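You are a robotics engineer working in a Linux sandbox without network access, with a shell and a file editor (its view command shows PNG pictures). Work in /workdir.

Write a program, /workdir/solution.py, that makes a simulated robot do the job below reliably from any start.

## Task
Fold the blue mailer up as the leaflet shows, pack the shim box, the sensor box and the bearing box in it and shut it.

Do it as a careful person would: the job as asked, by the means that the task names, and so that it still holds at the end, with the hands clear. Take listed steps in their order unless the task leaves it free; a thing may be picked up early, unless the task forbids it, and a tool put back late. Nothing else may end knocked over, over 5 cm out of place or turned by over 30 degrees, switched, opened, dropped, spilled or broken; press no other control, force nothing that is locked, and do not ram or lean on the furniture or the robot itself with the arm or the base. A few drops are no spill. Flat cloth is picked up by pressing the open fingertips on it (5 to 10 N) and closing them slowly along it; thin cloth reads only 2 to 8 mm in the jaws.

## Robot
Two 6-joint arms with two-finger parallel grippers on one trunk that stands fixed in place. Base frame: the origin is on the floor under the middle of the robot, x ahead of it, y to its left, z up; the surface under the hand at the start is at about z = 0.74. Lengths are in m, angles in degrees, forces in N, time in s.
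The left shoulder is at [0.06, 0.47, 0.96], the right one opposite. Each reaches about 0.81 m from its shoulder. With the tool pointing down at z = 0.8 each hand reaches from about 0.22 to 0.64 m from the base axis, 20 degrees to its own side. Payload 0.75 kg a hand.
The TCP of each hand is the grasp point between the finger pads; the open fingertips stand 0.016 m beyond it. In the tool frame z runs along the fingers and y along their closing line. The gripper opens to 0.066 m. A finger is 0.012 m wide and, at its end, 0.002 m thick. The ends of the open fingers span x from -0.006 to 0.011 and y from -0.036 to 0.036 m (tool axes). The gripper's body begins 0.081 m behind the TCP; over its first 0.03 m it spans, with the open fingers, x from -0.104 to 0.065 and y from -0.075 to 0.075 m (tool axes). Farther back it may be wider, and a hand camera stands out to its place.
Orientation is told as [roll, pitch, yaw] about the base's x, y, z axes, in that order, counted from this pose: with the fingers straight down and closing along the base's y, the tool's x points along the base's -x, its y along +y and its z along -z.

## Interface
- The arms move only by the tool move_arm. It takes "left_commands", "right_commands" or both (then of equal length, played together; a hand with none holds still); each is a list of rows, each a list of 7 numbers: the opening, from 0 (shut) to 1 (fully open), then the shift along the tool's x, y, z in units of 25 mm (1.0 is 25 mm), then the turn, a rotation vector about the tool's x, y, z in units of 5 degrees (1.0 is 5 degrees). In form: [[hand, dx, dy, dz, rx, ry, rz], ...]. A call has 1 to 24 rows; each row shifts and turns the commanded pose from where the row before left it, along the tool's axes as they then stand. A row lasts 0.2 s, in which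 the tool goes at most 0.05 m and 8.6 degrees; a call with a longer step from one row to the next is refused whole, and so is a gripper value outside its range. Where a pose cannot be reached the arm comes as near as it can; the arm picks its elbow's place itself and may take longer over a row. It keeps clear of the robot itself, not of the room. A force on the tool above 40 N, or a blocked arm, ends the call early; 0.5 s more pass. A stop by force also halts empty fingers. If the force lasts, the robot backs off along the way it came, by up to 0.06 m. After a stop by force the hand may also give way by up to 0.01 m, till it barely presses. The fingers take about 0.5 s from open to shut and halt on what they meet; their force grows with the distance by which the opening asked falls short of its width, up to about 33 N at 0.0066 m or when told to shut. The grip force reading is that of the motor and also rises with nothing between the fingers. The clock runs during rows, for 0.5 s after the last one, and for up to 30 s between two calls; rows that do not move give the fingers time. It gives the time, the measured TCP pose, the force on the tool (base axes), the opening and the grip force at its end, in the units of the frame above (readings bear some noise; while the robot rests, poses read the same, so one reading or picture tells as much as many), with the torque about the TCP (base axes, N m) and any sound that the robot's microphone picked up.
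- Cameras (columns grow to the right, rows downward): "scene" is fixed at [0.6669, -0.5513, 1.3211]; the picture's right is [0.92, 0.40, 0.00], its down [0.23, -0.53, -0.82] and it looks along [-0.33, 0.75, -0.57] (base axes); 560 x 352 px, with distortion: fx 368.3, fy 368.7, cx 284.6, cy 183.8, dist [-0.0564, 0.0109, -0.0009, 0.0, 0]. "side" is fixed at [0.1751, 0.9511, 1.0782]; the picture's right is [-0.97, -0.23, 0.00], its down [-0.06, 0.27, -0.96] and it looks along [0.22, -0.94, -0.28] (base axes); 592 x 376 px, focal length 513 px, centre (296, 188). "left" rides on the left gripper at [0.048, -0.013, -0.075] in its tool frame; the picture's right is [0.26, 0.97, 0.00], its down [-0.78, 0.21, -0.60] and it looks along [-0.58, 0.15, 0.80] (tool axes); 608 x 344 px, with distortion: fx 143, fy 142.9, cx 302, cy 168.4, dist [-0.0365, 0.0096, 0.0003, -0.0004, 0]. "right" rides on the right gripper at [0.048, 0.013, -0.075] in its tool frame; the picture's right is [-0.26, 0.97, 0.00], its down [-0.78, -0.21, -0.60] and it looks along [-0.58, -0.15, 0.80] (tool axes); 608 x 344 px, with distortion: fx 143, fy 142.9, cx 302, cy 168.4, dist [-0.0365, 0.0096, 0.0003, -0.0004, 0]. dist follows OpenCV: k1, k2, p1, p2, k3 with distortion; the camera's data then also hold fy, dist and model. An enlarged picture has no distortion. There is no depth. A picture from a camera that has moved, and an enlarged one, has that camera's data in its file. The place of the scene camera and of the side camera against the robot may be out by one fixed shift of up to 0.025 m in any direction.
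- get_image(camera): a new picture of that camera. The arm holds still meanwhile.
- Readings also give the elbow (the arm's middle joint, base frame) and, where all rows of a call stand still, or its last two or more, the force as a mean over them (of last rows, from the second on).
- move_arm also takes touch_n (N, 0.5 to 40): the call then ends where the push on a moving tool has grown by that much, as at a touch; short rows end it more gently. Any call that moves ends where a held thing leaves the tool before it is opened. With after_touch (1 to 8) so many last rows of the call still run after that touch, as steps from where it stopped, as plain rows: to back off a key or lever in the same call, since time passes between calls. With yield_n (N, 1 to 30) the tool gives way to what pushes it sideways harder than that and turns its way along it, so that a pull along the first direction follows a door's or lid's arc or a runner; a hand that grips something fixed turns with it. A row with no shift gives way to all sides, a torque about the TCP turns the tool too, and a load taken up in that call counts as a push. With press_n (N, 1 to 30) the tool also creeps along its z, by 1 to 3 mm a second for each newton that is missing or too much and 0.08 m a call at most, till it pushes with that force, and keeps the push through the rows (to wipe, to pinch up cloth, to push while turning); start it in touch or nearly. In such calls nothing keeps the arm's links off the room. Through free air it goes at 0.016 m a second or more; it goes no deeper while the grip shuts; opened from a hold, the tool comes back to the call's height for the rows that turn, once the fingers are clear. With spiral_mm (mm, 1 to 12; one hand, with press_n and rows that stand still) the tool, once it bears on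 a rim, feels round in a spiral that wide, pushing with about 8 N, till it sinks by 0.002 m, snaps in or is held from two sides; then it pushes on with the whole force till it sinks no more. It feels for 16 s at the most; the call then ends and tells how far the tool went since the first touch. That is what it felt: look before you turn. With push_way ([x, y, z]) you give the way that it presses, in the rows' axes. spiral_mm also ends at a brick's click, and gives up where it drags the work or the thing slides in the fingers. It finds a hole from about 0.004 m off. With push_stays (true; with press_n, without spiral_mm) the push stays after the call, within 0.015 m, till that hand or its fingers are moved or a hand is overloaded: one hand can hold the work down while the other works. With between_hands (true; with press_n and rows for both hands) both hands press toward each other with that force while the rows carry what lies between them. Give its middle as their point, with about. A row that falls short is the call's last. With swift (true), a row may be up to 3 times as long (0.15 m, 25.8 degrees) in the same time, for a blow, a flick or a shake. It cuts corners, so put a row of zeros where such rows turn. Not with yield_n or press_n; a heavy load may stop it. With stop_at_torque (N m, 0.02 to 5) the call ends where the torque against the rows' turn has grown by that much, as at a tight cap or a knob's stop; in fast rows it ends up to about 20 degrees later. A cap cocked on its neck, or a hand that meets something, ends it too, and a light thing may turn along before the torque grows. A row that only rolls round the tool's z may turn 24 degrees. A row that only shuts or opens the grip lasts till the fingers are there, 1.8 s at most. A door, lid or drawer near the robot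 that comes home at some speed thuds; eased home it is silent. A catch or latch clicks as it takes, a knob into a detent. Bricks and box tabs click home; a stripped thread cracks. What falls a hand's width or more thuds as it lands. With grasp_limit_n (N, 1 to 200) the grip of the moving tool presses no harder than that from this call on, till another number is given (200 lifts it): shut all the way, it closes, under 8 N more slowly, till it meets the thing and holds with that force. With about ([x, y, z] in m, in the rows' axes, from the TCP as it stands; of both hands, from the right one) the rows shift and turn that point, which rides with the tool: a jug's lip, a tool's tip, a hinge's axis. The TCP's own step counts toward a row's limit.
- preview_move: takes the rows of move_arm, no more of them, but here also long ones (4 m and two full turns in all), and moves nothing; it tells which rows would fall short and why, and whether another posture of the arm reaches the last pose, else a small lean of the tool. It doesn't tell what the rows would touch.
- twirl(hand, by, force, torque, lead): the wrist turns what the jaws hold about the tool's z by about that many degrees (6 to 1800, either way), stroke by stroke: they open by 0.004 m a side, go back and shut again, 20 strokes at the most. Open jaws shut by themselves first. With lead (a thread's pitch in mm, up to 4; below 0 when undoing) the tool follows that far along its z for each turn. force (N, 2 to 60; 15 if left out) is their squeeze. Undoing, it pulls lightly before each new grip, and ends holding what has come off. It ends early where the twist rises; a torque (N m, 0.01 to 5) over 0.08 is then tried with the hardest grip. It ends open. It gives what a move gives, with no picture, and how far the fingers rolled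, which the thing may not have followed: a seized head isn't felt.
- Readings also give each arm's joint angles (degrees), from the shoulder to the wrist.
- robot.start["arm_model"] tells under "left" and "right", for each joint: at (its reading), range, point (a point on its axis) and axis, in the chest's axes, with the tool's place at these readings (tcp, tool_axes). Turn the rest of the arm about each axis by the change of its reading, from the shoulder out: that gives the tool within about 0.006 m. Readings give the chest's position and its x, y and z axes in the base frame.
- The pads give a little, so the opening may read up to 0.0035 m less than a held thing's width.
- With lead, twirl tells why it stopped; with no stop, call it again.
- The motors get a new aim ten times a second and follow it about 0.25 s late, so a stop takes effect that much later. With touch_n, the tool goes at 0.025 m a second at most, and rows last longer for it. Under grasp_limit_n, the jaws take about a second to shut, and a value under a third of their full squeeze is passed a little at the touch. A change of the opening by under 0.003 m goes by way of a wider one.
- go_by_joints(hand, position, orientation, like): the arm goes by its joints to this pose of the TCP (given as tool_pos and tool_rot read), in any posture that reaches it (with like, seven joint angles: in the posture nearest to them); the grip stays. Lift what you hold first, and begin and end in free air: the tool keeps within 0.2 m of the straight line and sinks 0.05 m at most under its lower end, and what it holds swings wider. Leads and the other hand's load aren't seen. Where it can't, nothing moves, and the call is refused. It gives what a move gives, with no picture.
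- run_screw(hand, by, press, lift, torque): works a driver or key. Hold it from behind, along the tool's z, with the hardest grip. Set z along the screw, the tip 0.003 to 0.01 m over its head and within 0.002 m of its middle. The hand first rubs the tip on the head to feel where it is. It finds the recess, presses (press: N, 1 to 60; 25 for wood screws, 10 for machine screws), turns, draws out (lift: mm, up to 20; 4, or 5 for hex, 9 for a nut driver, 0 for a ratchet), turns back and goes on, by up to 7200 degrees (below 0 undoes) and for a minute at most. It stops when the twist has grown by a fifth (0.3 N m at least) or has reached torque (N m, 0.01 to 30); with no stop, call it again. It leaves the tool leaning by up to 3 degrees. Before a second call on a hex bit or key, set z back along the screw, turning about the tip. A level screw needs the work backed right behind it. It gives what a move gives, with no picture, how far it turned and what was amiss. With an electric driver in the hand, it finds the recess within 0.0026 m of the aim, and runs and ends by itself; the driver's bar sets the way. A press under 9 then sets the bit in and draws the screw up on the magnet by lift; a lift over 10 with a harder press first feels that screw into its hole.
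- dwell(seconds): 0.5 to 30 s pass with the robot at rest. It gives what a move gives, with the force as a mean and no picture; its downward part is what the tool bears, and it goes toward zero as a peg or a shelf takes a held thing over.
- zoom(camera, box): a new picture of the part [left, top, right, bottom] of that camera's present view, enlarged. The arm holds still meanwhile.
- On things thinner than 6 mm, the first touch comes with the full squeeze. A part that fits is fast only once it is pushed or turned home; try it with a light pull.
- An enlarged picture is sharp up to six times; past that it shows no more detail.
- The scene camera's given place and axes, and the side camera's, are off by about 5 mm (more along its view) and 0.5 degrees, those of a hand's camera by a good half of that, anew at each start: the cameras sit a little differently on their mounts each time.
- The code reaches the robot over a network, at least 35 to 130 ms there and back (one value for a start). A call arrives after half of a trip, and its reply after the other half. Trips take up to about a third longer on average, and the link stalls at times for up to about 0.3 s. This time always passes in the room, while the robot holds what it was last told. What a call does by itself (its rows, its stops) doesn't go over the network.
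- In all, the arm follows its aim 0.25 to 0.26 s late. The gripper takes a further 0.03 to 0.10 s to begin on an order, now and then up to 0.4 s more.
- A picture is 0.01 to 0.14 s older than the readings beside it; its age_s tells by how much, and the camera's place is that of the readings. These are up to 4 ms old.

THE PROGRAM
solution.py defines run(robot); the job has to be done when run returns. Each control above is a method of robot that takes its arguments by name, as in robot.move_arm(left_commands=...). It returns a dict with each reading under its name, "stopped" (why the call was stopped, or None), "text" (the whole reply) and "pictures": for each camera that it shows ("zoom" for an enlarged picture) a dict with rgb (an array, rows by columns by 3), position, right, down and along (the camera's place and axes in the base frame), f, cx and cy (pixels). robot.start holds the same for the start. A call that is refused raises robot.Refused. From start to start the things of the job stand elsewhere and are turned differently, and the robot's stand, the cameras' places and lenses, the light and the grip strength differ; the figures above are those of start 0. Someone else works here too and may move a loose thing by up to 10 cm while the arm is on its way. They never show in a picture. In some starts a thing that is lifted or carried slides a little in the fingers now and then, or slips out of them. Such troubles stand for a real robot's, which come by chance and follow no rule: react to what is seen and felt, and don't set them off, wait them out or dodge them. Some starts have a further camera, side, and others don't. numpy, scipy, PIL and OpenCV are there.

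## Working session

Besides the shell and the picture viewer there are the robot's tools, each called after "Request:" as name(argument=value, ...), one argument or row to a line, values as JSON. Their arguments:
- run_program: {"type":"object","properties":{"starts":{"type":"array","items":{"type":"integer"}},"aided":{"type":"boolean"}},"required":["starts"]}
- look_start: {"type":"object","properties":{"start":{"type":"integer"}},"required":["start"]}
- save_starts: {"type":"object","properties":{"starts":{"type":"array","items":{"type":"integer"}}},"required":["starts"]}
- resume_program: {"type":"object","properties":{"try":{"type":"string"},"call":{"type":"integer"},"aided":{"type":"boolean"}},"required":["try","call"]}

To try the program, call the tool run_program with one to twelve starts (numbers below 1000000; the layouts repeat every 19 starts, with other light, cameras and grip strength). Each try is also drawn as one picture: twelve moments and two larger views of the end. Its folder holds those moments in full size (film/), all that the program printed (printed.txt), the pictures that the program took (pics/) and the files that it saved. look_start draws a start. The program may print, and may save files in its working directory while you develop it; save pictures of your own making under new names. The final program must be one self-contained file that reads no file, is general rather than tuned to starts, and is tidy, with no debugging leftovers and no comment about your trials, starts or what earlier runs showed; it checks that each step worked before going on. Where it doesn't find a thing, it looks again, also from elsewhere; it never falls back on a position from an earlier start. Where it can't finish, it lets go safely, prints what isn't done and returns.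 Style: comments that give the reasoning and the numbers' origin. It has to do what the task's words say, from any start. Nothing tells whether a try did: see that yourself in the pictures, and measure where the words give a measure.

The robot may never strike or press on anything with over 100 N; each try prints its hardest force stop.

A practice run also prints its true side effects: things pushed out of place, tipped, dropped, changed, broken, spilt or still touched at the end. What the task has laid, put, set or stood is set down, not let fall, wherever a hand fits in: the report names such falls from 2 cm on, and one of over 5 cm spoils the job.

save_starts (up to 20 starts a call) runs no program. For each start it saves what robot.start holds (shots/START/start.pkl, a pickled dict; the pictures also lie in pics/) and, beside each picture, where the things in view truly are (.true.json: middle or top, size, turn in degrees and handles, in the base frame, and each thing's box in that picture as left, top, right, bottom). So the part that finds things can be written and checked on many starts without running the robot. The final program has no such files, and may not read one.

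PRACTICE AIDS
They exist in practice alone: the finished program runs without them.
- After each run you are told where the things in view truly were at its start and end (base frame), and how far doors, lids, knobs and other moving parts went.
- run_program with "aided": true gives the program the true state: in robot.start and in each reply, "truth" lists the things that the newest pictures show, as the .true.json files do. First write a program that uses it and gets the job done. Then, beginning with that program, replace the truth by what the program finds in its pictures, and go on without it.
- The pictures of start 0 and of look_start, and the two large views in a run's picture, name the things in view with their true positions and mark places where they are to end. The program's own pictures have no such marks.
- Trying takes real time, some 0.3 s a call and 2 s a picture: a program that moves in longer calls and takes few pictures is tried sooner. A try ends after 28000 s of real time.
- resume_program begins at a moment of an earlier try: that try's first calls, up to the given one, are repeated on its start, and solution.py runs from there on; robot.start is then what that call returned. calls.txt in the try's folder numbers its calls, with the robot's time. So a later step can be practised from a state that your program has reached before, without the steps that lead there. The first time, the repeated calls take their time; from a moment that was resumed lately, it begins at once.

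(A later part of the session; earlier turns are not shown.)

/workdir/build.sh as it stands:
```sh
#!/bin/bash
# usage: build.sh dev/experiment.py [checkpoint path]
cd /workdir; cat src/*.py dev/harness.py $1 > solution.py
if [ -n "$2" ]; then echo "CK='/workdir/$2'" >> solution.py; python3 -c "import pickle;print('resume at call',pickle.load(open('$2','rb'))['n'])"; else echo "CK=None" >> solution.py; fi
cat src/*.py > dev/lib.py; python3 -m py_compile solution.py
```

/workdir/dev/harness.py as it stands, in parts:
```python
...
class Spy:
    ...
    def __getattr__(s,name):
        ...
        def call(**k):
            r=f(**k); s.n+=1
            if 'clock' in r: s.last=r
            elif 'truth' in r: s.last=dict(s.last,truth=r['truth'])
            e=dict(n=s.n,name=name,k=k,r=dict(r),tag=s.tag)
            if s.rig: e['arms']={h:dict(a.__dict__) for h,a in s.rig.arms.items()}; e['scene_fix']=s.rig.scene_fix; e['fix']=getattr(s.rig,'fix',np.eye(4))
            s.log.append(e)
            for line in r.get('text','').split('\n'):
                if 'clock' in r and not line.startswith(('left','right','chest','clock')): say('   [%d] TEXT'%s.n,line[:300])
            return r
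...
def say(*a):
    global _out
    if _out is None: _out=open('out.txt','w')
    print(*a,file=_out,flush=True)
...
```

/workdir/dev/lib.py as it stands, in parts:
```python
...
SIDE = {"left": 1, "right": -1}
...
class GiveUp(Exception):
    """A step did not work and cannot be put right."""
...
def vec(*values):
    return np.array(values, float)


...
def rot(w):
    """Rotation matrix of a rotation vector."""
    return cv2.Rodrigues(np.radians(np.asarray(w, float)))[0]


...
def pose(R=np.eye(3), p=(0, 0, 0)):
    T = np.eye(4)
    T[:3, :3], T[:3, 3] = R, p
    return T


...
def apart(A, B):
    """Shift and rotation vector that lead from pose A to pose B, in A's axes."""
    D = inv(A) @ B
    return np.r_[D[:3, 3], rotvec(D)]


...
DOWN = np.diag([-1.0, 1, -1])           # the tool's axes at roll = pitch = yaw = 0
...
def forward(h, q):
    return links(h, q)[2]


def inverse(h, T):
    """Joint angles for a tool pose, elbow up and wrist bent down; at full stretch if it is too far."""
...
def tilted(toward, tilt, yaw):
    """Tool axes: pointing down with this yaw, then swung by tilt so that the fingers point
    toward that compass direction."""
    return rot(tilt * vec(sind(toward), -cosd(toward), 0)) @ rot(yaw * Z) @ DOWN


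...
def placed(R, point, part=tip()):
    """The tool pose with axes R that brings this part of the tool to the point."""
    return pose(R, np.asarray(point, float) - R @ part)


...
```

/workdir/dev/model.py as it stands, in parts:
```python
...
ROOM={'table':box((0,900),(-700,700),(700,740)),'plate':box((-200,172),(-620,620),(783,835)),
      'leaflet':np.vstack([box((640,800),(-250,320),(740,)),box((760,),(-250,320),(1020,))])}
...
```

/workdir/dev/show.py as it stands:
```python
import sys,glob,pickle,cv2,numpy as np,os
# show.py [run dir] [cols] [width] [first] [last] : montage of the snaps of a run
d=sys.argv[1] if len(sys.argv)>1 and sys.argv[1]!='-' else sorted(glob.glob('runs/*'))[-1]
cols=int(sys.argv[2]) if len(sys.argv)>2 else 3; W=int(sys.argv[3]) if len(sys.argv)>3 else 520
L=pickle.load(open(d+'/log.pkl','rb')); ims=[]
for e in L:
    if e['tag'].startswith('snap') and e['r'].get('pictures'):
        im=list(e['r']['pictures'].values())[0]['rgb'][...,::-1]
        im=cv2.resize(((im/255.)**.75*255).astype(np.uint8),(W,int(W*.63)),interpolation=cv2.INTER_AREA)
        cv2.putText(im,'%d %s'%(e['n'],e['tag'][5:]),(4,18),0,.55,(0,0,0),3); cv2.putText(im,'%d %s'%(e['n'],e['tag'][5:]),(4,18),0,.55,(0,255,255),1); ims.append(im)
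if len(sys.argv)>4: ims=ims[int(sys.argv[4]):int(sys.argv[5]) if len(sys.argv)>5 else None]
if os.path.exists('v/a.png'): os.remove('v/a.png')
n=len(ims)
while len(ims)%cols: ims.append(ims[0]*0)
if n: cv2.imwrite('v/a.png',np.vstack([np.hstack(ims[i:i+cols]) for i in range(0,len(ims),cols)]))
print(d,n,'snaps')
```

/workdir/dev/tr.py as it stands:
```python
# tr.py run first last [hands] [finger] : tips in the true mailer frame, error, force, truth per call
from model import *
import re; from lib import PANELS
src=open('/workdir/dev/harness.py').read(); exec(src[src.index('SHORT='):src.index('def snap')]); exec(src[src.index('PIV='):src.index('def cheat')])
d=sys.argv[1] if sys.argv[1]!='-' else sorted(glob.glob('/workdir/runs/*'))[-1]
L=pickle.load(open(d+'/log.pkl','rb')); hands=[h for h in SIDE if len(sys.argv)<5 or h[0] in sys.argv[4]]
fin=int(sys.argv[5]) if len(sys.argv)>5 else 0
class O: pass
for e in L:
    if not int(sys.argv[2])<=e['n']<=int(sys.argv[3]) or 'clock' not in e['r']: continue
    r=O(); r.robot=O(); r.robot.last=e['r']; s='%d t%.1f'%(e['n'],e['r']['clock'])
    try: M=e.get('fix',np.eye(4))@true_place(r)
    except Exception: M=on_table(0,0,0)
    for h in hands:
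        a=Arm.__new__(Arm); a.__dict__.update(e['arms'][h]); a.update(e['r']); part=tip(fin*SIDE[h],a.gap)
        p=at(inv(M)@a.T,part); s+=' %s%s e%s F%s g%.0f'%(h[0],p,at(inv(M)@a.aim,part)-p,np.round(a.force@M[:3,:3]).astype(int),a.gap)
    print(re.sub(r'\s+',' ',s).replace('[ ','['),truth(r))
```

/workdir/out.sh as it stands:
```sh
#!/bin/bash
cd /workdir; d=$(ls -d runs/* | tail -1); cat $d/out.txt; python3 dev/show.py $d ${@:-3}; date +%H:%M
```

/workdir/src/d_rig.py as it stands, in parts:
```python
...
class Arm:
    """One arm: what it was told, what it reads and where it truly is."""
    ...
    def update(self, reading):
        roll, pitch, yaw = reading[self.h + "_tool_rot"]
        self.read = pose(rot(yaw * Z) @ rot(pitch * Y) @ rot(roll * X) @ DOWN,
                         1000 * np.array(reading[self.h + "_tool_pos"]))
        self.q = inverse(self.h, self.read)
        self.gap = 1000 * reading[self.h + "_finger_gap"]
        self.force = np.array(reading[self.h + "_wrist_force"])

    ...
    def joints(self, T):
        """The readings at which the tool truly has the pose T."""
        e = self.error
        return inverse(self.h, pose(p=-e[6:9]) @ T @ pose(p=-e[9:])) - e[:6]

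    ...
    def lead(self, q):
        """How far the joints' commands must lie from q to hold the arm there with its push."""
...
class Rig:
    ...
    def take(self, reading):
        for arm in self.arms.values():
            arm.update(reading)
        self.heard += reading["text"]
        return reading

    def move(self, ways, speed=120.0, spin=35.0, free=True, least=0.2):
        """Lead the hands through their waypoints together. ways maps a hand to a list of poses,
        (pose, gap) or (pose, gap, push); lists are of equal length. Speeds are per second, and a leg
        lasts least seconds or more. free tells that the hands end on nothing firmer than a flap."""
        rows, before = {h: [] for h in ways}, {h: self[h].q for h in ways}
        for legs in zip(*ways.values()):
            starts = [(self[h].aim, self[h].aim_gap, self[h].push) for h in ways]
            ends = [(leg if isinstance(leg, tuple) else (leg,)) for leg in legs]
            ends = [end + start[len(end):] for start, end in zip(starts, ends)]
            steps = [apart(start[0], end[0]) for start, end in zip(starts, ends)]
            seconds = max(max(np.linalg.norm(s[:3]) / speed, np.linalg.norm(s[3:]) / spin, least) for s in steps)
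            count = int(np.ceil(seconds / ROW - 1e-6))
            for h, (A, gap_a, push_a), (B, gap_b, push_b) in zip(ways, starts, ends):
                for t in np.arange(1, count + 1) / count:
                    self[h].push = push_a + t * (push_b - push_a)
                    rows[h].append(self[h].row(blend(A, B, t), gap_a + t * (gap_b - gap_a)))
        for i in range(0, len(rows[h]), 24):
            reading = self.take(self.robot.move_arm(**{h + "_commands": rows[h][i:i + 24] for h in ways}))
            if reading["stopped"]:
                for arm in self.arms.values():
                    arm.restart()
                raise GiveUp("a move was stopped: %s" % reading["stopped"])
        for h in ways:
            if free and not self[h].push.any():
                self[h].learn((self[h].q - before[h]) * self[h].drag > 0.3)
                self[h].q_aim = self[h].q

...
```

```bash
cd /workdir && ./out.sh
```

```text
[-0.9  1.4] 0.11048352402181875
CHECKPOINT cal call 27 t=34
shifted [344.6  -0.5] -0.30507747455895423
true [333.6  -3. ] 5.478546026717816
CHECKPOINT shifted call 37 t=48
left fe 8
   landed 47 [-77.4 156.6  48.9] [-123.9  109.7   49.5] F [-0.2 -1.   4.2] g66.0 0.1 M(336,-2,0 y5 t0)
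   eased 48 [-67.9 166.5  82.8] [-114.3  119.5   82.9] F [-0.5  0.6 -5.3] g66.0 0.1 M(336,-2,0 y5 t0)
   shut 49 [-90.1 142.1  86.2] [-90.3 141.9  86.2] F [ 0.5 -2.2 -2.7] g0.3 0.1 M(336,-2,0 y5 t0)
   up 50 [-81.  150.1 146.1] [-81.3 149.9 146.1] F [ 0.1 -0.1 -5.8] g0.3 0.1 M(336,-2,0 y5 t0)
left fe 15
   landed 59 [-81.  154.3  53.4] [-127.6  107.5   54. ] F [-1.2  1.3  3. ] g66.0 0.2 M(336,-2,0 y5 t0)
   eased 60 [-77.9 161.2  91.6] [-124.2  114.1   92. ] F [-0.5  1.  -4.9] g66.0 0.0 M(336,-2,0 y5 t0)
   shut 61 [-99.5 136.8  95.4] [-99.5 136.8  95.4] F [-0.3 -1.2 -3.5] g0.0 17.5 M(336,-2,0 y5 t0)
   up 62 [-92.3 140.1 163.9] [-92.3 140.1 163.9] F [ 0.  -0.4 -5.6] g0.0 17.1 M(336,-2,0 y5 t0)
left be 8
   landed 70 [138.2 110.9  44.7] [ 91.4 157.4  45.1] F [-5.7  5.   2.9] g66.0 0.0 M(336,-2,0 y5 t0)
   eased 71 [142.  117.4  75.9] [ 94.9 163.5  77.8] F [ 0.4  0.1 -4.9] g66.0 0.0 M(336,-2,0 y5 t0)
   shut 72 [118.3 140.2  79.7] [118.1 140.4  79.7] F [-0.6  1.3 -3.4] g0.3 0.0 M(336,-2,0 y5 t0)
   up 73 [128.  140.4 140.3] [127.8 140.6 140.3] F [ 0.9 -1.  -5.1] g0.3 0.1 M(336,-2,0 y5 t0)
left be 15
   landed 82 [138.1 108.3  47.4] [ 91.5 155.1  47.1] F [-0.5 -0.9  2.4] g66.0 0.0 M(336,-2,0 y5 t0)
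   eased 83 [137.8 114.6  78. ] [ 91.1 161.2  79.3] F [-0.2  0.8 -5.5] g66.0 0.0 M(336,-2,0 y5 t0)
   shut 84 [116.1 137.2  82.3] [116.1 137.2  82.3] F [ 3.3 -3.3 -3.2] g0.0 16.5 M(336,-2,0 y5 t0)
   up 85 [120.1 139.1 140.6] [120.1 139.1 140.6] F [ 0.6 -1.4 -5.5] g0.0 16.2 M(336,-2,0 y5 t0)
left wing 8
   landed 93 [219.2 145.2  39.5] [153.2 145.3  40.5] F [ 0.4 -0.8  2.4] g66.0 0.0 M(336,-2,0 y5 t0)
   eased 94 [211.7 152.2  63.3] [145.8 152.2  66.9] F [-0.8  0.  -5.2] g66.0 0.0 M(336,-2,0 y5 t0)
   shut 95 [180.2 152.1  68.4] [180.2 152.1  68.4] F [ 7.2 -3.6 -3.7] g0.0 18.7 M(336,-2,0 y5 t0)
   up 96 [181.3 154.3 121.7] [181.3 154.3 121.7] F [-0.3 -0.9 -5. ] g0.0 18.9 M(336,-2,0 y5 t0)
left wing 15
   landed 105 [222.3 144.4  41.4] [156.3 144.5  42.1] F [-1.8  2.4  3.1] g66.0 0.1 M(336,-2,0 y5 t0)
   eased 106 [215.3 151.   66. ] [149.3 151.   68.5] F [ 0.4 -0.3 -4.2] g66.0 0.1 M(336,-2,0 y5 t0)
   shut 107 [183.2 150.9  69.9] [183.2 150.9  69.9] F [ 4.5 -3.4 -3.3] g0.0 18.9 M(336,-2,0 y5 t0)
   up 108 [183.2 156.3 123.8] [183.2 156.3 123.8] F [-0.1 -0.6 -4.8] g0.0 18.4 M(336,-2,0 y5 t0)
left in 8
   landed 116 [ 17.2 267.6  48.4] [ 63.9 220.9  47.9] F [ 0.9 -0.1  4. ] g66.0 0.1 M(336,-2,0 y5 t0)
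   eased 117 [ 16.8 280.8  85.7] [ 63.5 234.2  83.3] F [-0.4 -0.2 -5.2] g66.0 0.0 M(336,-2,0 y5 t0)
   shut 118 [ 40.9 257.6  87.7] [ 41.4 257.2  87.6] F [ 0.   0.3 -4. ] g0.6 0.1 M(336,-2,0 y5 t0)
   up 119 [ 44.7 268.2 145.7] [ 45.1 267.8 145.6] F [ 0.6 -1.  -6.3] g0.6 0.0 M(336,-2,0 y5 t0)
left in 15
   landed 128 [ 16.2 266.1  48.3] [ 62.7 220.1  47.8] F [ 0.4 -0.2  3.3] g65.4 0.1 M(336,-2,0 y5 t0)
   eased 129 [ 16.6 277.5  85. ] [ 63.1 231.5  82.9] F [-1.2  1.  -4.8] g65.4 0.1 M(336,-2,0 y5 t0)
   shut 130 [ 40.  255.   86.7] [ 40.  255.   86.7] F [ 2.1 -1.8 -3.4] g0.0 21.0 M(336,-2,0 y5 t0)
   up 131 [ 42.3 262.7 146.5] [ 42.3 262.7 146.5] F [-0.1 -0.1 -5. ] g0.0 21.5 M(336,-2,0 y5 t0)
right fe 8
   landed 145 [-135.7 -102.3   35.6] [ -89.  -148.6   35.6] F [-2.1 -4.6  2.7] g65.7 0.2 M(336,-2,0 y5 t0)
   eased 146 [-138.3 -100.3   65.3] [ -91.4 -146.4   65.5] F [-0.6 -0.7 -5.1] g65.7 0.2 M(336,-2,0 y5 t0)
   shut 147 [-114.  -122.5   68.4] [-114.  -122.5   68.4] F [ 2.   4.9 -4.5] g0.0 0.1 M(336,-2,0 y5 t0)
   up 148 [-113.6 -115.   120.2] [-113.6 -115.   120.2] F [ 0.4  0.  -5.8] g0.0 0.0 M(336,-2,0 y5 t0)
right fe 15
   landed 157 [-137.2 -105.9   35.8] [ -90.3 -152.4   35.8] F [-2.6 -5.5  2.7] g66.0 0.0 M(336,-2,0 y5 t0)
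   eased 158 [-139.5 -106.6   65.5] [ -92.6 -153.    65.6] F [ 0.4 -0.6 -5.5] g66.0 0.1 M(336,-2,0 y5 t0)
   shut 159 [-116.3 -129.1   68.3] [-116.3 -129.1   68.3] F [ 2.2  1.  -4. ] g0.0 2.2 M(336,-2,0 y5 t0)
   up 160 [-118.2 -125.2  119. ] [-118.2 -125.2  119. ] F [ 0.5  1.  -6.2] g0.0 2.2 M(336,-2,0 y5 t0)
right be 8
   landed 168 [  88.  -151.4   35.7] [ 134.6 -104.7   35.9] F [0.8 0.6 2.9] g66.0 0.0 M(336,-2,0 y5 t0)
   eased 169 [  83.1 -154.9   59.4] [ 129.7 -108.2   57.9] F [ 0.8 -0.3 -4.8] g66.0 0.1 M(336,-2,0 y5 t0)
   shut 170 [ 107.7 -131.3   62.9] [ 107.7 -131.3   62.9] F [ 6.9  5.9 -2.5] g0.0 25.8 M(336,-2,0 y5 t0)
   up 171 [ 110.7 -128.2  112.6] [ 110.7 -128.2  112.6] F [ 0.9  0.6 -5.2] g0.0 25.2 M(336,-2,0 y5 t0)
right be 15
   landed 180 [  85.5 -153.7   33.4] [ 132.2 -107.1   33.2] F [0.3 0.9 3.3] g66.0 0.0 M(336,-2,0 y5 t0)
   eased 181 [  79.1 -158.1   55.2] [ 125.8 -111.5   53.1] F [ 4.6  2.9 -4. ] g66.0 0.0 M(336,-2,0 y5 t0)
   shut 182 [ 101.4 -134.4   56.7] [ 101.4 -134.4   56.7] F [ 3.4  3.2 -3.4] g0.0 17.2 M(336,-2,0 y5 t0)
   up 183 [ 101.3 -133.9  102.6] [ 101.3 -133.9  102.6] F [ 0.8  0.7 -5. ] g0.0 17.1 M(336,-2,0 y5 t0)
right wing 8
   landed 191 [ 155.4 -138.3   31.6] [ 221.4 -138.6   31.3] F [-2.6 -1.8  2.7] g66.0 0.0 M(336,-2,0 y5 t0)
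   eased 192 [ 151.3 -141.1   47. ] [ 217.3 -141.3   44.9] F [-0.7  0.8 -4.1] g66.0 0.2 M(336,-2,0 y5 t0)
   shut 193 [ 184.4 -141.8   49. ] [ 185.3 -141.8   49. ] F [ 0.3  0.1 -4.2] g0.9 0.1 M(336,-2,0 y5 t0)
   up 194 [ 188.9 -139.2  113.2] [ 189.8 -139.2  113.2] F [-7.2 -5.2 -1.5] g0.9 0.0 M(336,-2,0 y5 t0)
right wing 15
   landed 203 [ 159.4 -137.1   20.8] [ 225.1 -137.    22.1] F [0.2 1.3 3.7] g65.7 0.1 M(336,-2,0 y5 t0)
   eased 204 [ 157.  -138.8   24. ] [ 222.7 -138.7   24.6] F [ 4.   2.7 -5.8] g65.7 0.0 M(336,-2,0 y5 t0)
   shut 205 [ 191.5 -138.4   30.9] [ 191.5 -138.4   30.9] F [ 7.9  5.8 -3.1] g0.0 23.5 M(336,-2,0 y5 t0)
   up 206 [ 197.2 -135.9   70.6] [ 197.2 -135.9   70.6] F [ 5.8  5.2 -4.8] g0.0 23.4 M(336,-2,0 y5 t0)
right in 8
   landed 214 [  67.  -207.7   25.1] [  20.2 -254.2   22.5] F [-0.4 -0.3  3.9] g66.0 0.0 M(336,-2,0 y5 t0)
   eased 215 [  69.8 -206.3   42.3] [  23.1 -252.8   38.5] F [ 4.8  2.5 -4.8] g66.0 0.0 M(336,-2,0 y5 t0)
   shut 216 [  45.  -230.2   41.7] [  44.8 -230.4   41.7] F [ 4.2  3.  -3.7] g0.3 0.0 M(336,-2,0 y5 t0)
   up 217 [  47.5 -228.8   78. ] [  47.3 -229.    78. ] F [ 3.9  3.  -4.7] g0.3 0.1 M(336,-2,0 y5 t0)
right in 15
   landed 226 [  69.2 -206.3   25.6] [  22.7 -253.    22.6] F [-0.6 -0.1  3.6] g66.0 0.1 M(336,-2,0 y5 t0)
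   eased 227 [  72.6 -203.3   44.1] [  26.1 -250.    39.3] F [ 2.   0.6 -5. ] g66.0 0.1 M(336,-2,0 y5 t0)
   shut 228 [  49.4 -225.7   43.9] [  49.4 -225.7   43.9] F [ 2.4  1.4 -3.8] g0.0 16.1 M(336,-2,0 y5 t0)
   up 229 [  52.7 -221.7   80.5] [  52.7 -221.7   80.5] F [-0.9  0.2 -6.4] g0.0 16.2 M(336,-2,0 y5 t0)
runs/022_start1 8 snaps
07:03
```

```bash
cd /workdir/dev && python3 tr.py - 1 48 lr | cut -c1-170 | awk 'NR<6||NR>14'; grep -n "def lead" -A14 ../src/d_rig.py
```

```text
1 t2.1 l[185.4 313. 219.9] e[-0.8 0.8 0.1] F[4 -7 1] g66 r[-139.5 -284.4 220.4] e[-0.5 0.8 -0.4] F[7 0 2] g66 M(298,-24,0 y29 t0)
2 t3.9 l[107.2 113.3 109.8] e[1. 0.7 0.2] F[-1 8 1] g66 r[-141.1 -284. 219.9] e[0.5 0.6 0.1] F[8 1 1] g66 M(298,-24,0 y29 t0)
4 t6.0 l[71.4 32.7 118.8] e[2.5 -2.4 1.2] F[0 10 0] g66 r[-141.1 -284. 219.8] e[0.7 0.6 0.2] F[6 0 1] g66 M(298,-24,0 y29 t0)
6 t8.1 l[145.2 -7.1 108.5] e[-1.1 -1.1 1.5] F[-2 11 0] g66 r[-141.3 -284. 219.7] e[0.8 0.6 0.3] F[7 0 0] g66 M(298,-24,0 y29 t0)
8 t10.1 l[45.7 -44.2 87.4] e[-1.2 -0.7 2.6] F[-1 9 2] g66 r[-141.2 -284.2 219.7] e[1. 0.6 0.3] F[5 -1 1] g66 M(298,-24,0 y29 t0)
27 t34.2 l[188. 313.2 223.6] e[-3.3 0.6 -3.6] F[0 -1 -2] g66 r[-140.8 -284. 220.6] e[0.8 0.3 -0.6] F[1 0 -4] g66 M(298,-24,0 y29 t0)
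28 t37.0 l[91.7 117.5 53.4] e[-1.6 -2.5 0.3] F[0 8 2] g0 r[-3.6 -149.5 55.3] e[3.6 -0.4 -1.6] F[-7 -2 3] g0 M(298,-24,0 y29 t0)
29 t38.4 l[88.6 115.9 11.5] e[1.5 -0.9 -0.8] F[1 -2 3] g0 r[-2.4 -150.3 8.1] e[2.3 0.4 2.6] F[2 0 3] g0 M(298,-24,0 y29 t0)
30 t39.5 l[89.3 113.1 4.4] e[0.6 1.2 -3.2] F[-2 15 18] g0 r[-1.3 -149.4 3.9] e[-0.6 -0.6 -2.7] F[-11 -3 13] g0 M(298,-23,0 y29 t0)
31 t40.6 l[89. 113.1 4.7] e[0. 0.1 -0.3] F[0 5 8] g0 r[-1. -149.2 4. ] e[-0.6 -0.1 -0.1] F[1 0 8] g0 M(299,-23,0 y29 t0)
32 t44.2 l[111.6 104.1 4.5] e[0.5 2.3 0.2] F[-9 8 11] g0 r[-2. -145.5 4.1] e[0.6 -1. -0.1] F[7 2 3] g0 M(334,-5,1 y5 t0)
33 t45.8 l[112.6 102.7 51.5] e[-1.6 1.5 3. ] F[2 -1 -6] g0 r[-2.7 -145.2 51.6] e[0.7 -0.6 2.5] F[-1 0 -6] g0 M(335,-5,1 y5 t0)
34 t48.0 l[10.4 342.9 220. ] e[-1.1 0.9 -0. ] F[6 -4 0] g0 r[-57.1 -333.3 218.4] e[1.3 0.1 1.6] F[0 0 -5] g0 M(335,-5,1 y5 t0)
38 t50.6 l[8.7 343.4 219.7] e[-0. 0.2 0.3] F[6 -4 0] g0 r[-3.7 -51.6 62.1] e[3.7 1.5 1.9] F[-5 -5 3] g0 M(335,-5,1 y5 t0)
39 t52.2 l[8.4 343.5 219.7] e[0.3 0.1 0.3] F[6 -4 0] g0 r[-1. -51.4 9.1] e[1. 1.3 1.9] F[1 1 4] g0 M(335,-5,1 y5 t0)
40 t53.4 l[4.4 341. 219.6] e[0.4 -0. 0.4] F[4 -3 -1] g0 r[-0.3 -50.5 4.4] e[-0.9 -2.4 -2.9] F[-7 -7 12] g0 M(336,-2,0 y5 t0)
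41 t54.3 l[4.4 341.1 219.6] e[0.5 -0.1 0.4] F[4 -4 -1] g0 r[-0.3 -50.3 4.4] e[-0. -0.2 -0. ] F[2 2 9] g0 M(336,-2,0 y5 t0)
42 t56.5 l[-105.2 140.8 51. ] e[-6.4 -12.6 -11. ] F[-2 6 2] g66 r[-0.3 -50.3 4.4] e[-0. -0.1 -0. ] F[2 2 9] g0 M(336,-2,0 y5 t0)
43 t57.3 l[-105.4 140.3 50.2] e[-6.3 -12.1 -42.2] F[-1 6 3] g66 r[-0.3 -50.3 4.4] e[-0. -0.1 -0. ] F[0 2 9] g0 M(336,-2,0 y5 t0)
44 t58.0 l[-103.7 134.1 53.3] e[-8. -6. -45.3] F[-2 6 1] g66 r[-0.3 -50.3 4.4] e[-0. -0.1 -0. ] F[1 2 8] g0 M(336,-2,0 y5 t0)
45 t58.8 l[-103.3 133.6 53.3] e[-8.3 -5.4 -45.3] F[-2 8 2] g66 r[-0.3 -50.3 4.4] e[-0. -0.1 -0. ] F[1 1 10] g0 M(336,-2,0 y5 t0)
46 t59.6 l[-103.3 133.5 53.3] e[-8.4 -5.3 -45.3] F[-2 6 1] g66 r[-0.3 -50.3 4.4] e[-0. -0.1 -0. ] F[1 0 8] g0 M(336,-2,0 y5 t0)
47 t60.9 l[-100.6 133.2 49.2] e[-11. -5. -51.7] F[0 -1 4] g66 r[-0.3 -50.3 4.4] e[-0. -0.1 -0. ] F[1 0 8] g0 M(336,-2,0 y5 t0)
48 t61.7 l[-91.1 143. 82.9] e[-9.6 -9.8 -33.4] F[0 1 -5] g66 r[-0.3 -50.3 4.4] e[-0. -0.1 -0. ] F[0 0 9] g0 M(336,-2,0 y5 t0)
57:    def lead(self, q):
58-        """How far the joints' commands must lie from q to hold the arm there with its push."""
59-        weight, point = np.array([at(forward(self.h, q + 0.01 * e), [WEIGHT_AT, tip()])
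60-                                  - at(forward(self.h, q), [WEIGHT_AT, tip()])
61-                                  for e in np.eye(6)]).transpose(1, 0, 2) / 1000 / np.radians(0.01)
62-        lever = weight[:, 2]
63-        return self.bias + SAG * lever + (FRICTION + FRICTION_GROWTH * np.abs(lever)) * self.drag \
64-            + np.degrees(point @ self.push / STIFFNESS)
65-
66-    def learn(self, joints=True, share=0.45):
67-        """In free air, what is left between aim and reading is partly an error of the lead."""
68-        self.bias = np.clip(self.bias + joints * share * np.clip(self.q_aim - self.q, -0.8, 0.8), -1.5, 1.5)
69-
70-    def from_here(self):
71-        """Plan on from where the tool is, not from where it was meant to be."""
```

```bash
cd /workdir/dev && python3 - <<'E'
from model import *
L=pickle.load(open('/workdir/runs/022_start1/log.pkl','rb'))
for e in L:
    if e['n'] in (42,43,47,48):
        print(e['n'],e['r']['stopped'],[k for k in e['r']]); print(e['r']['text'][:900] if e['n']==43 else '')
        a=Arm.__new__(Arm); a.__dict__.update(e['arms']['left']); a.update(e['r']); print(a.q,inverse('left',a.command),a.command[:3,3],a.read[:3,3])
print(ROOM)
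E
sed -n 40,46p /workdir/runs/022_start1/calls.txt | cut -c1-200; grep -n "def hand_parts" -A16 model.py
```

```text
42 None ['stopped', 'text', 'clock', 'left_tool_pos', 'left_tool_rot', 'left_wrist_force', 'left_wrist_torque', 'left_finger_gap', 'left_grip_force', 'left_joint angles', 'left_elbow', 'left hand out of reach, approached as far as the arm can', 'right_tool_pos', 'right_tool_rot', 'right_wrist_force', 'right_wrist_torque', 'right_finger_gap', 'right_grip_force', 'right_joint angles', 'right_elbow', "left joints allow a turn about the tool's z of", 'chest position', 'chest axes', 'truth', 'pictures']

[ 65.   21.4 113.3  -0.1  44.7  22.9] [ 66.8  23.8 110.5  -0.1  43.9  25.1] [216.3 105.9 801. ] [220.7 125.4 807. ]
43 None ['stopped', 'text', 'clock', 'left_tool_pos', 'left_tool_rot', 'left_wrist_force', 'left_wrist_torque', 'left_finger_gap', 'left_grip_force', 'left_joint angles', 'left_elbow', 'left hand out of reach, approached as far as the arm can', 'right_tool_pos', 'right_tool_rot', 'right_wrist_force', 'right_wrist_torque', 'right_finger_gap', 'right_grip_force', 'right_joint angles', 'right_elbow', "left joints allow a turn about the tool's z of", 'chest position', 'chest axes', 'truth', 'pictures']
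clock: 57.3
left_tool_pos: [0.2206, 0.1249, 0.8062]
left_tool_rot: [-0.2, -0.6, -42.0]
left_wrist_force: [-1.8, 6.2, 2.6]
left_wrist_torque: [0.23, 0.08, -0.04]
left_finger_gap: 0.066
left_grip_force: 0.1
left_joint angles: [65.0, 21.5, 0.0, 113.2, -0.1, 44.7, 23.0]
left_elbow: [0.1301, 0.3201, 1.2169]
left hand out of reach, approached as far as the arm can: row 1 (row 1: the arm would meet the robot's body; short by 0.011 m and 0.0 degrees)
right_tool_pos: [0.3385, -0.0546, 0.7583]
right_tool_rot: [16.9, -14.5, 23.1]
right_wrist_force: [0.2, 1.6, 9.3]
right_wrist_torque: [-0.15, 0.23, 0.08]
right_finger_gap: 0.0
right_grip_force: 25.5
right_joint angles: [53.1, 36.7, 0.0, 100.9, 20.0, 22.8, 10.6]
right_elbow: [0.1961, -0.2881, 1.1651]
left joints allow a turn about the tool's z of: [0.0, -80.0]
chest position: [0.0001, -0.0001, 0.9601]
chest axes: [[1.0, 0.0, 0.0001], [0.0, 1.0, 0.0], 
[ 65.1  21.5 113.2  -0.1  44.6  23.1] [ 67.1  28.7 111.4  -0.1  38.6  25.5] [212.8 107.7 764.7] [220.6 124.9 806.2]
47 None ['stopped', 'text', 'clock', 'left_tool_pos', 'left_tool_rot', 'left_wrist_force', 'left_wrist_torque', 'left_finger_gap', 'left_grip_force', 'left_joint angles', 'left_elbow', 'right_tool_pos', 'right_tool_rot', 'right_wrist_force', 'right_wrist_torque', 'right_finger_gap', 'right_grip_force', 'right_joint angles', 'right_elbow', "left joints allow a turn about the tool's z of", 'chest position', 'chest axes', 'truth', 'pictures']

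[ 64.8  22.2 112.3  -0.   43.6  22.8] [ 67.1  30.3 110.6  -0.2  37.1  25.5] [215.4 102.3 756.8] [225.8 118.5 805.3]
48 None ['stopped', 'text', 'clock', 'left_tool_pos', 'left_tool_rot', 'left_wrist_force', 'left_wrist_torque', 'left_finger_gap', 'left_grip_force', 'left_joint angles', 'left_elbow', 'right_tool_pos', 'right_tool_rot', 'right_wrist_force', 'right_wrist_torque', 'right_finger_gap', 'right_grip_force', 'right_joint angles', 'right_elbow', "left joints allow a turn about the tool's z of", 'chest position', 'chest axes', 'truth', 'pictures']

[ 62.9  17.5 111.8  -0.2  49.6  21.1] [ 65.6  22.9 111.3  -0.2  42.5  24.1] [224.9 107.7 804.6] [234.6 129.  838.9]
{'table': array([[   0., -700.,  700.],
       [   0., -700.,  740.],
       [   0.,  700.,  700.],
       [   0.,  700.,  740.],
       [ 900., -700.,  700.],
       [ 900., -700.,  740.],
       [ 900.,  700.,  700.],
       [ 900.,  700.,  740.]]), 'plate': array([[-200., -620.,  783.],
       [-200., -620.,  835.],
       [-200.,  620.,  783.],
       [-200.,  620.,  835.],
       [ 172., -620.,  783.],
       [ 172., -620.,  835.],
       [ 172.,  620.,  783.],
       [ 172.,  620.,  835.]]), 'leaflet': array([[ 640., -250.,  740.],
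       [ 640.,  320.,  740.],
       [ 800., -250.,  740.],
       [ 800.,  320.,  740.],
       [ 760., -250., 1020.],
       [ 760.,  320., 1020.]])}
40 53.4 s move_arm
41 54.3 s move_arm
42 56.5 s move_arm
43 57.3 s move_arm
44 58.0 s move_arm
45 58.8 s move_arm
46 59.6 s move_arm
5:def hand_parts(h,gap):
6-    P={}
7-    for s in (1,-1):
8-        f=np.vstack([box((-1.4,8),(0,2.4),(16,)),box((-33,25),(4.5,25),(-46,)),box((-25,17),(6,32),(-78,))])
9-        P['finger%+d'%s]=(f+(0,gap/2,0))*(1,s,1)
10-    P['rail']=box((-33,22),(-80,80),(-78,-110))
11-    P['camera']=box((22,66),-12.7*SIDE[h]+vec(-11,11),(-68,-98))
12-    P['motor']=box((-30,22),(-23,23),(-110,-215))
13-    P['bracket']=np.vstack([box((-104,),(-23,23),(-81,-112)),box((-30,),(-23,23),(-120,-150))])
14-    return P
15-def draw_hull(im,view,P,col,k=1):
16-    px=view.project(P)*k+(k-1)/2
17-    cv2.polylines(im,[np.int32(px[ConvexHull(px).vertices]*16)],True,col,1,cv2.LINE_AA,4)
18-def draw_line(im,view,a,b,col,k=1):
19-    P=np.linspace(a,b,30); P=P[at(inv(view.T),P)[:,2]>50]
20-    if len(P)>1: cv2.polylines(im,[np.int32((view.project(P)*k+(k-1)/2)*16)],False,col,1,cv2.LINE_AA,4)
21-def bright(rgb,k=1,g=.6): return cv2.resize(((rgb[...,::-1]/255.)**g*255).astype(np.uint8),None,fx=k,fy=k,interpolation=cv2.INTER_CUBIC)
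```

View /workdir/v/a.png

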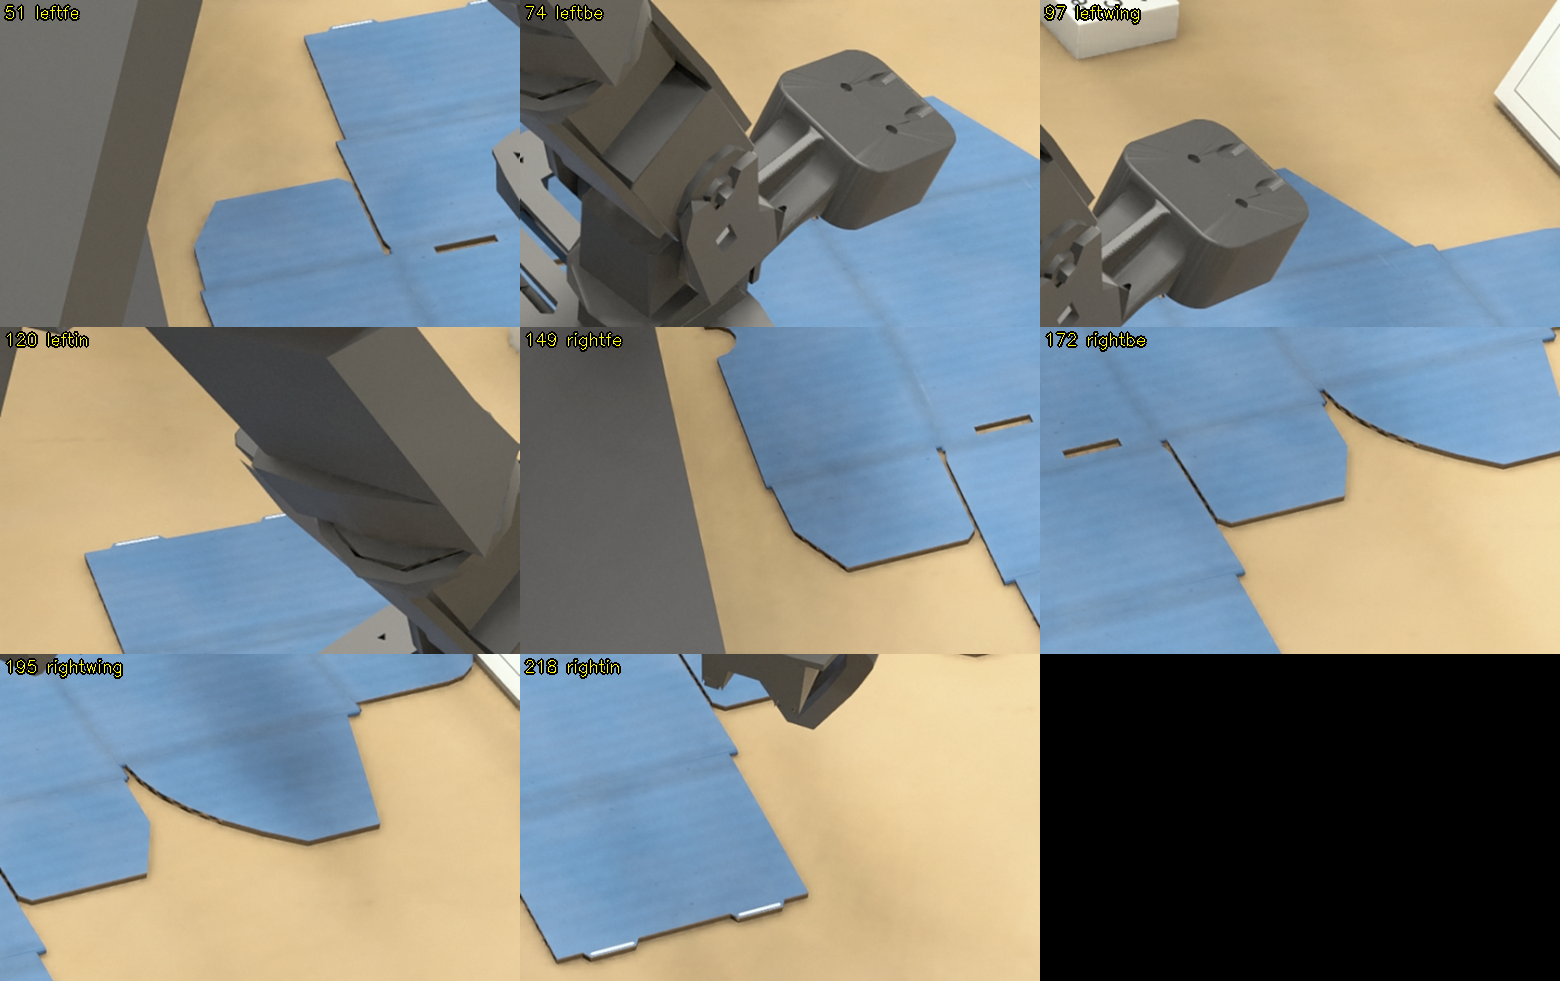

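```bash
cd /workdir && python3 - <<'E'
p='src/d_rig.py'; s=open(p).read()
s=s.replace('''                raise GiveUp("a move was stopped: %s" % reading["stopped"])
''','''                raise GiveUp("a move was stopped: %s" % reading["stopped"])
            if "out of reach" in reading["text"]:
                raise GiveUp("a move fell short")
''')
open(p,'w').write(s)
p='dev/harness.py'; s=open(p).read()
s=s.replace("if 'clock' in r and not line.startswith(('left','right','chest','clock')):","if 'clock' in r and not line.startswith(('left_','right_','chest','clock')) and 'joints allow' not in line:")
s+='''def preview(rig,ways):
    k={}
    for h,Ts in ways.items():
        c=rig[h].command; rows=[]
        for T in Ts:
            q=rig[h].joints(T); T=forward(h,q+rig[h].lead(q)); rows.append([1.0]+(apart(c,T)/vec(25,25,25,5,5,5)).tolist()); c=T
        k[h+'_commands']=rows
    return rig.robot.preview_move(**k)
'''
open(p,'w').write(s)
E
cat > dev/x12.py <<'E'
def experiment(rig,m):
    import re
    t=time.time(); out=[]
    r=preview(rig,{'left':[placed(tilted(0,0,0),(x,100,741)) for x in (340,300,260,220,180)]}); say(r['text'],time.time()-t)
    r=preview(rig,{h:[placed(tilted(0,0,0),(380,y*SIDE[h],800)) for y in (200,140,120,100,80,60,40)] for h in SIDE}); say(r['text'],time.time()-t)
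    r=rig.robot.go_by_joints(hand='left',position=[.35,.3,.9],orientation=[0,0,-20]); say(r['text'])
    rig.take(r); a=rig['left']; q=inverse('left',pose(rot(-20*Z)@DOWN,(350,300,900))); say(q-a.q,a.bias,a.lead(q))
    r=rig.robot.move_arm(left_commands=[[0,0,0,0,0,0,0]]*3); rig.take(r); say(q-a.q)
    r=rig.robot.move_arm(left_commands=[[0,0,0,1,0,0,0]]*1); rig.take(r); say(a.read[:3,3])
E
./build.sh dev/x12.py runs/022_start1/ck_shifted.pkl
```

```text
resume at call 37
```

Request:
resume_program(
  try="022_start1",
  call=37,
  aided=true,
)

```text
start 1: the program ran to its end; ended at 51 s after 5 calls; force stops 0; side effects: none; picture: runs/023_start1/film.png
truly, at the start (base frame, m): blue mailer middle [0.298, -0.024, 0.741], turned -61.0 degrees; shim box middle [0.337, 0.45, 0.748], turned 135.0 degrees; blue mailer inside top [0.301, -0.022, 0.743], turned -61.0 degrees; sensor box middle [0.496, 0.313, 0.748], turned 99.0 degrees; bearing box middle [0.226, -0.379, 0.748], turned 143.0 degrees; blue mailer left lid wing middle [0.407, 0.16, 0.741], turned to 0.0 degrees (shut 90.0, open 0.0); blue mailer left back ear middle [0.323, 0.121, 0.741], turned to 0.0 degrees (shut 90.0, open 0.0); blue mailer right outer wall middle [0.36, -0.138, 0.741], turned to -0.0 degrees (shut 90.0, open 0.0); blue mailer right wall top middle [0.379, -0.173, 0.741], turned to 0.0 degrees (shut 90.0, open 0.0); blue mailer right front ear middle [0.272, -0.169, 0.741], turned to -0.0 degrees (shut 90.0, open 0.0); blue mailer right back ear middle [0.433, -0.081, 0.741], turned to 0.0 degrees (shut 90.0, open 0.0); blue mailer left inner wall middle [0.198, 0.16, 0.741], turned to 0.0 degrees (shut 90.0, open 0.0); blue mailer right inner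 wall middle [0.398, -0.207, 0.741], turned to 0.0 degrees (shut 90.0, open 0.0); blue mailer front wall middle [0.216, -0.068, 0.741], turned to -0.0 degrees (shut 90.0, open 0.0); blue mailer left wall top middle [0.216, 0.125, 0.741], turned to 0.0 degrees (shut 90.0, open 0.0); blue mailer back wall middle [0.379, 0.021, 0.741], turned to -0.0 degrees (shut 90.0, open 0.0)
truly, at the end (base frame, m): blue mailer middle [0.335, -0.005, 0.742], turned -85.0 degrees; shim box middle [0.337, 0.45, 0.748], turned 135.0 degrees; blue mailer inside top [0.338, -0.005, 0.743], turned -85.0 degrees; sensor box middle [0.496, 0.313, 0.748], turned 99.0 degrees; bearing box middle [0.226, -0.379, 0.748], turned 143.0 degrees; blue mailer left inner wall middle [0.315, 0.203, 0.742], turned to -0.0 degrees (shut 90.0, open 0.0); blue mailer left wall top middle [0.319, 0.164, 0.742], turned to -0.0 degrees (shut 90.0, open 0.0); blue mailer left outer wall middle [0.322, 0.124, 0.742], turned to 0.0 degrees (shut 90.0, open 0.0); blue mailer left back ear middle [0.415, 0.118, 0.742], turned to -0.0 degrees (shut 90.0, open 0.0); blue mailer left front ear middle [0.233, 0.101, 0.742], turned to 0.1 degrees (shut 90.0, open 0.0); blue mailer right inner wall middle [0.354, -0.213, 0.742], turned to -0.0 degrees (shut 90.0, open 0.0); blue mailer left lid wing middle [0.507, 0.121, 0.742], turned to 0.1 degrees (shut 90.0, open 0.0); blue mailer right wall top middle [0.35, -0.174, 0.742], turned to 0.3 degrees (shut 90.0, open 0.0); blue mailer right outer wall middle [0.347, -0.135, 0.741], turned to -0.0 degrees (shut 90.0, open 0.0); blue mailer right front ear middle [0.254, -0.128, 0.742], turned to 0.0 degrees (shut 90.0, open 0.0); blue mailer back wall middle [0.427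, 0.004, 0.742], turned to -0.0 degrees (shut 90.0, open 0.0)
truly, parts that move: blue mailer left lid wing turns from 90 (shut) to 0 (open) degrees: 0 at the start, 0 to 0.1 on the way, 0.1 at the end; blue mailer left back ear turns from 90 (shut) to 0 (open) degrees: 0 at the start, -0.1 to 0 on the way, -0 at the end; blue mailer right outer wall turns from 90 (shut) to 0 (open) degrees: -0 at the start, -0 to -0 on the way, -0 at the end; blue mailer right wall top turns from 90 (shut) to 0 (open) degrees: 0 at the start, 0 to 0.3 on the way, 0.3 at the end; blue mailer right front ear turns from 90 (shut) to 0 (open) degrees: -0 at the start, -0 to -0 on the way, 0 at the end; blue mailer right back ear turns from 90 (shut) to 0 (open) degrees: 0 at the start, 0 to 0.1 on the way, 0.1 at the end; blue mailer left inner wall turns from 90 (shut) to 0 (open) degrees: 0 at the start, 0 to 0 on the way, -0 at the end; blue mailer right inner wall turns from 90 (shut) to 0 (open) degrees: 0 at the start, 0 to 0 on the way, -0 at the end
```

```bash
cd /workdir && ./out.sh
```

```text
left hand would fall short: row 5 (row 5: the arm would meet the robot's body; short by 0.023 m and 0.0 degrees; no clear posture reaches the last pose from here) 0.404754638671875
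left hand would fall short: row 7 (row 7: the arm would meet the other arm; short by 0.01 m and 0.0 degrees; another posture of the arm reaches the last pose) 0.8356573581695557
clock: 49.4
left_tool_pos: [0.3451, 0.3046, 0.8961]
left_tool_rot: [0.2, 1.3, -20.2]
left_wrist_force: [-6.2, 4.1, -0.1]
left_wrist_torque: [0.18, 0.2, -0.06]
left_finger_gap: 0.0
left_grip_force: 26.1
left_joint angles: [30.1, 4.0, 0.0, 118.1, 0.1, 59.3, 9.9]
left_elbow: [0.1291, 0.4302, 1.255]
right_tool_pos: [0.3138, -0.3427, 0.9734]
right_tool_rot: [-2.2, -0.1, 38.8]
right_wrist_force: [1.5, -0.3, -4.4]
right_wrist_torque: [0.16, -0.22, -0.02]
right_finger_gap: 0.0
right_grip_force: 26.2
right_joint angles: [28.2, -11.8, 0.0, 119.9, -2.3, 71.4, -9.9]
right_elbow: [0.0568, -0.471, 1.2661]
chest position: [0.0002, -0.0001, 0.9601]
chest axes: [[1.0, 0.0, 0.0], [0.0, 1.0, 0.0], [0.0, 0.0, 1.0]]
[ 0.3 -0.1 -0.8 -0.  -0.5  0.5] [ 0.1 -0.2 -0.1 -0.2  0.2  0.6] [-0.  -1.5  0.1 -0.4  0.4  0.3]
[ 0.3 -0.2 -0.7 -0.1 -0.4  0.6]
[350.4 301.4 873.3]
runs/023_start1 0 snaps
07:06
```

```bash
cd /workdir && cat > dev/x12.py <<'E'
def experiment(rig,m):
    import re
    def lim(R,y,z,x=150):
        t=preview(rig,{'left':[placed(R,(330,y,max(z,800))),placed(R,(330,y,z)),placed(R,(x,y,z))]})['text']
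        f=re.search(r'row (\d): ([^;]*); short by ([\d.]+) m and ([\d.]+)',t)
        return '%d%s'%(x+1000*float(f[3]),'' if f[1]=='3' and 'body' in f[2] else f[1]+f[2][-12:]) if f else '<%d'%x
    for y,z in ((0,741),(110,741),(220,741),(110,790),(110,840),(110,900)):
        say('y',y,'z',z,[(yaw,lim(tilted(0,0,yaw),y,z)) for yaw in (0,-20,-45,-90,-135,-180,45)])
    for toward,tilt in ((0,15),(0,30),(180,15),(180,30),(-90,30),(-90,60),(-120,45)):
        say('toward',toward,'tilt',tilt,[(yaw,lim(tilted(toward,tilt,yaw),80,741)) for yaw in (0,-45,-90,-135)])
E
./build.sh dev/x12.py runs/022_start1/ck_shifted.pkl
```

```text
resume at call 37
```

Request:
resume_program(
  try="022_start1",
  call=37,
  aided=false,
)

```text
start 1: the program ran to its end; ended at 52 s after 70 calls; force stops 0; side effects: none; picture: runs/024_start1/film.png
truly, at the start (base frame, m): blue mailer middle [0.298, -0.024, 0.741], turned -61.0 degrees; shim box middle [0.337, 0.45, 0.748], turned 135.0 degrees; blue mailer inside top [0.301, -0.022, 0.743], turned -61.0 degrees; sensor box middle [0.496, 0.313, 0.748], turned 99.0 degrees; bearing box middle [0.226, -0.379, 0.748], turned 143.0 degrees; blue mailer left lid wing middle [0.407, 0.16, 0.741], turned to 0.0 degrees (shut 90.0, open 0.0); blue mailer left back ear middle [0.323, 0.121, 0.741], turned to 0.0 degrees (shut 90.0, open 0.0); blue mailer right outer wall middle [0.36, -0.138, 0.741], turned to -0.0 degrees (shut 90.0, open 0.0); blue mailer right wall top middle [0.379, -0.173, 0.741], turned to 0.0 degrees (shut 90.0, open 0.0); blue mailer right front ear middle [0.272, -0.169, 0.741], turned to -0.0 degrees (shut 90.0, open 0.0); blue mailer right back ear middle [0.433, -0.081, 0.741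], turned to 0.0 degrees (shut 90.0, open 0.0); blue mailer left inner wall middle [0.198, 0.16, 0.741], turned to 0.0 degrees (shut 90.0, open 0.0); blue mailer right inner wall middle [0.398, -0.207, 0.741], turned to 0.0 degrees (shut 90.0, open 0.0); blue mailer front wall middle [0.216, -0.068, 0.741], turned to -0.0 degrees (shut 90.0, open 0.0); blue mailer left wall top middle [0.216, 0.125, 0.741], turned to 0.0 degrees (shut 90.0, open 0.0); blue mailer back wall middle [0.379, 0.021, 0.741], turned to -0.0 degrees (shut 90.0, open 0.0)
truly, at the end (base frame, m): blue mailer middle [0.335, -0.005, 0.742], turned -85.0 degrees; shim box middle [0.337, 0.45, 0.748], turned 135.0 degrees; blue mailer inside top [0.338, -0.005, 0.743], turned -85.0 degrees; sensor box middle [0.496, 0.313, 0.748], turned 99.0 degrees; bearing box middle [0.226, -0.379, 0.748], turned 143.0 degrees; blue mailer right inner wall middle [0.354, -0.213, 0.742], turned to -0.0 degrees (shut 90.0, open 0.0); blue mailer left inner wall middle [0.315, 0.203, 0.742], turned to -0.0 degrees (shut 90.0, open 0.0); blue mailer right wall top middle [0.35, -0.174, 0.742], turned to 0.3 degrees (shut 90.0, open 0.0); blue mailer left wall top middle [0.319, 0.164, 0.742], turned to -0.0 degrees (shut 90.0, open 0.0); blue mailer right outer wall middle [0.347, -0.135, 0.741], turned to -0.0 degrees (shut 90.0, open 0.0); blue mailer left outer wall middle [0.322, 0.124, 0.742], turned to 0.0 degrees (shut 90.0, open 0.0); blue mailer right front ear middle [0.254, -0.128, 0.742], turned to 0.0 degrees (shut 90.0, open 0.0); blue mailer left back ear middle [0.415, 0.118, 0.742], turned to -0.0 degrees (shut 90.0, open 0.0); blue mailer left front ear middle [0.233, 0.101, 0.742], turned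 to 0.1 degrees (shut 90.0, open 0.0); blue mailer right back ear middle [0.436, -0.111, 0.742], turned to 0.1 degrees (shut 90.0, open 0.0); blue mailer left lid wing middle [0.507, 0.121, 0.742], turned to 0.1 degrees (shut 90.0, open 0.0)
truly, parts that move: blue mailer left lid wing turns from 90 (shut) to 0 (open) degrees: 0 at the start, 0 to 0.1 on the way, 0.1 at the end; blue mailer left back ear turns from 90 (shut) to 0 (open) degrees: 0 at the start, 0 to 0 on the way, -0 at the end; blue mailer right outer wall turns from 90 (shut) to 0 (open) degrees: -0 at the start, -0 to -0 on the way, -0 at the end; blue mailer right wall top turns from 90 (shut) to 0 (open) degrees: 0 at the start, 0 to 0.3 on the way, 0.3 at the end; blue mailer right front ear turns from 90 (shut) to 0 (open) degrees: -0 at the start, -0 to -0 on the way, 0 at the end; blue mailer right back ear turns from 90 (shut) to 0 (open) degrees: 0 at the start, 0 to 0.1 on the way, 0.1 at the end; blue mailer left inner wall turns from 90 (shut) to 0 (open) degrees: 0 at the start, 0 to 0 on the way, -0 at the end; blue mailer right inner wall turns from 90 (shut) to 0 (open) degrees: 0 at the start, 0 to 0 on the way, -0 at the end
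```

```bash
cd /workdir && ./out.sh
```

```text
y 0 z 741 [(0, '204'), (-20, '212'), (-45, '214'), (-90, '206'), (-135, '215'), (-180, '210'), (45, '211')]
y 110 z 741 [(0, '204'), (-20, '218'), (-45, '219'), (-90, '206'), (-135, '213'), (-180, '210'), (45, '210')]
y 220 z 741 [(0, '233'), (-20, '229'), (-45, '235'), (-90, '253'), (-135, '213'), (-180, '210'), (45, '210')]
y 110 z 790 [(0, '191'), (-20, '195'), (-45, '198'), (-90, '195'), (-135, '195'), (-180, '196'), (45, '193')]
y 110 z 840 [(0, '<150'), (-20, '<150'), (-45, '<150'), (-90, '<150'), (-135, '<150'), (-180, '<150'), (45, '<150')]
y 110 z 900 [(0, '<150'), (-20, '<150'), (-45, '<150'), (-90, '<150'), (-135, '<150'), (-180, '<150'), (45, '<150')]
toward 0 tilt 15 [(0, '266'), (-45, '268'), (-90, '281'), (-135, '266')]
toward 0 tilt 30 [(0, '284'), (-45, '291'), (-90, '303'), (-135, '330')]
toward 180 tilt 15 [(0, '186'), (-45, '195'), (-90, '188'), (-135, '197')]
toward 180 tilt 30 [(0, '176'), (-45, '179'), (-90, '176'), (-135, '180')]
toward -90 tilt 30 [(0, '238'), (-45, '235'), (-90, '256'), (-135, '246')]
toward -90 tilt 60 [(0, '239'), (-45, '244'), (-90, '256'), (-135, '2111he shoulder)')]
toward -120 tilt 45 [(0, '197'), (-45, '199'), (-90, '217'), (-135, '209')]
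runs/024_start1 0 snaps
07:07
```

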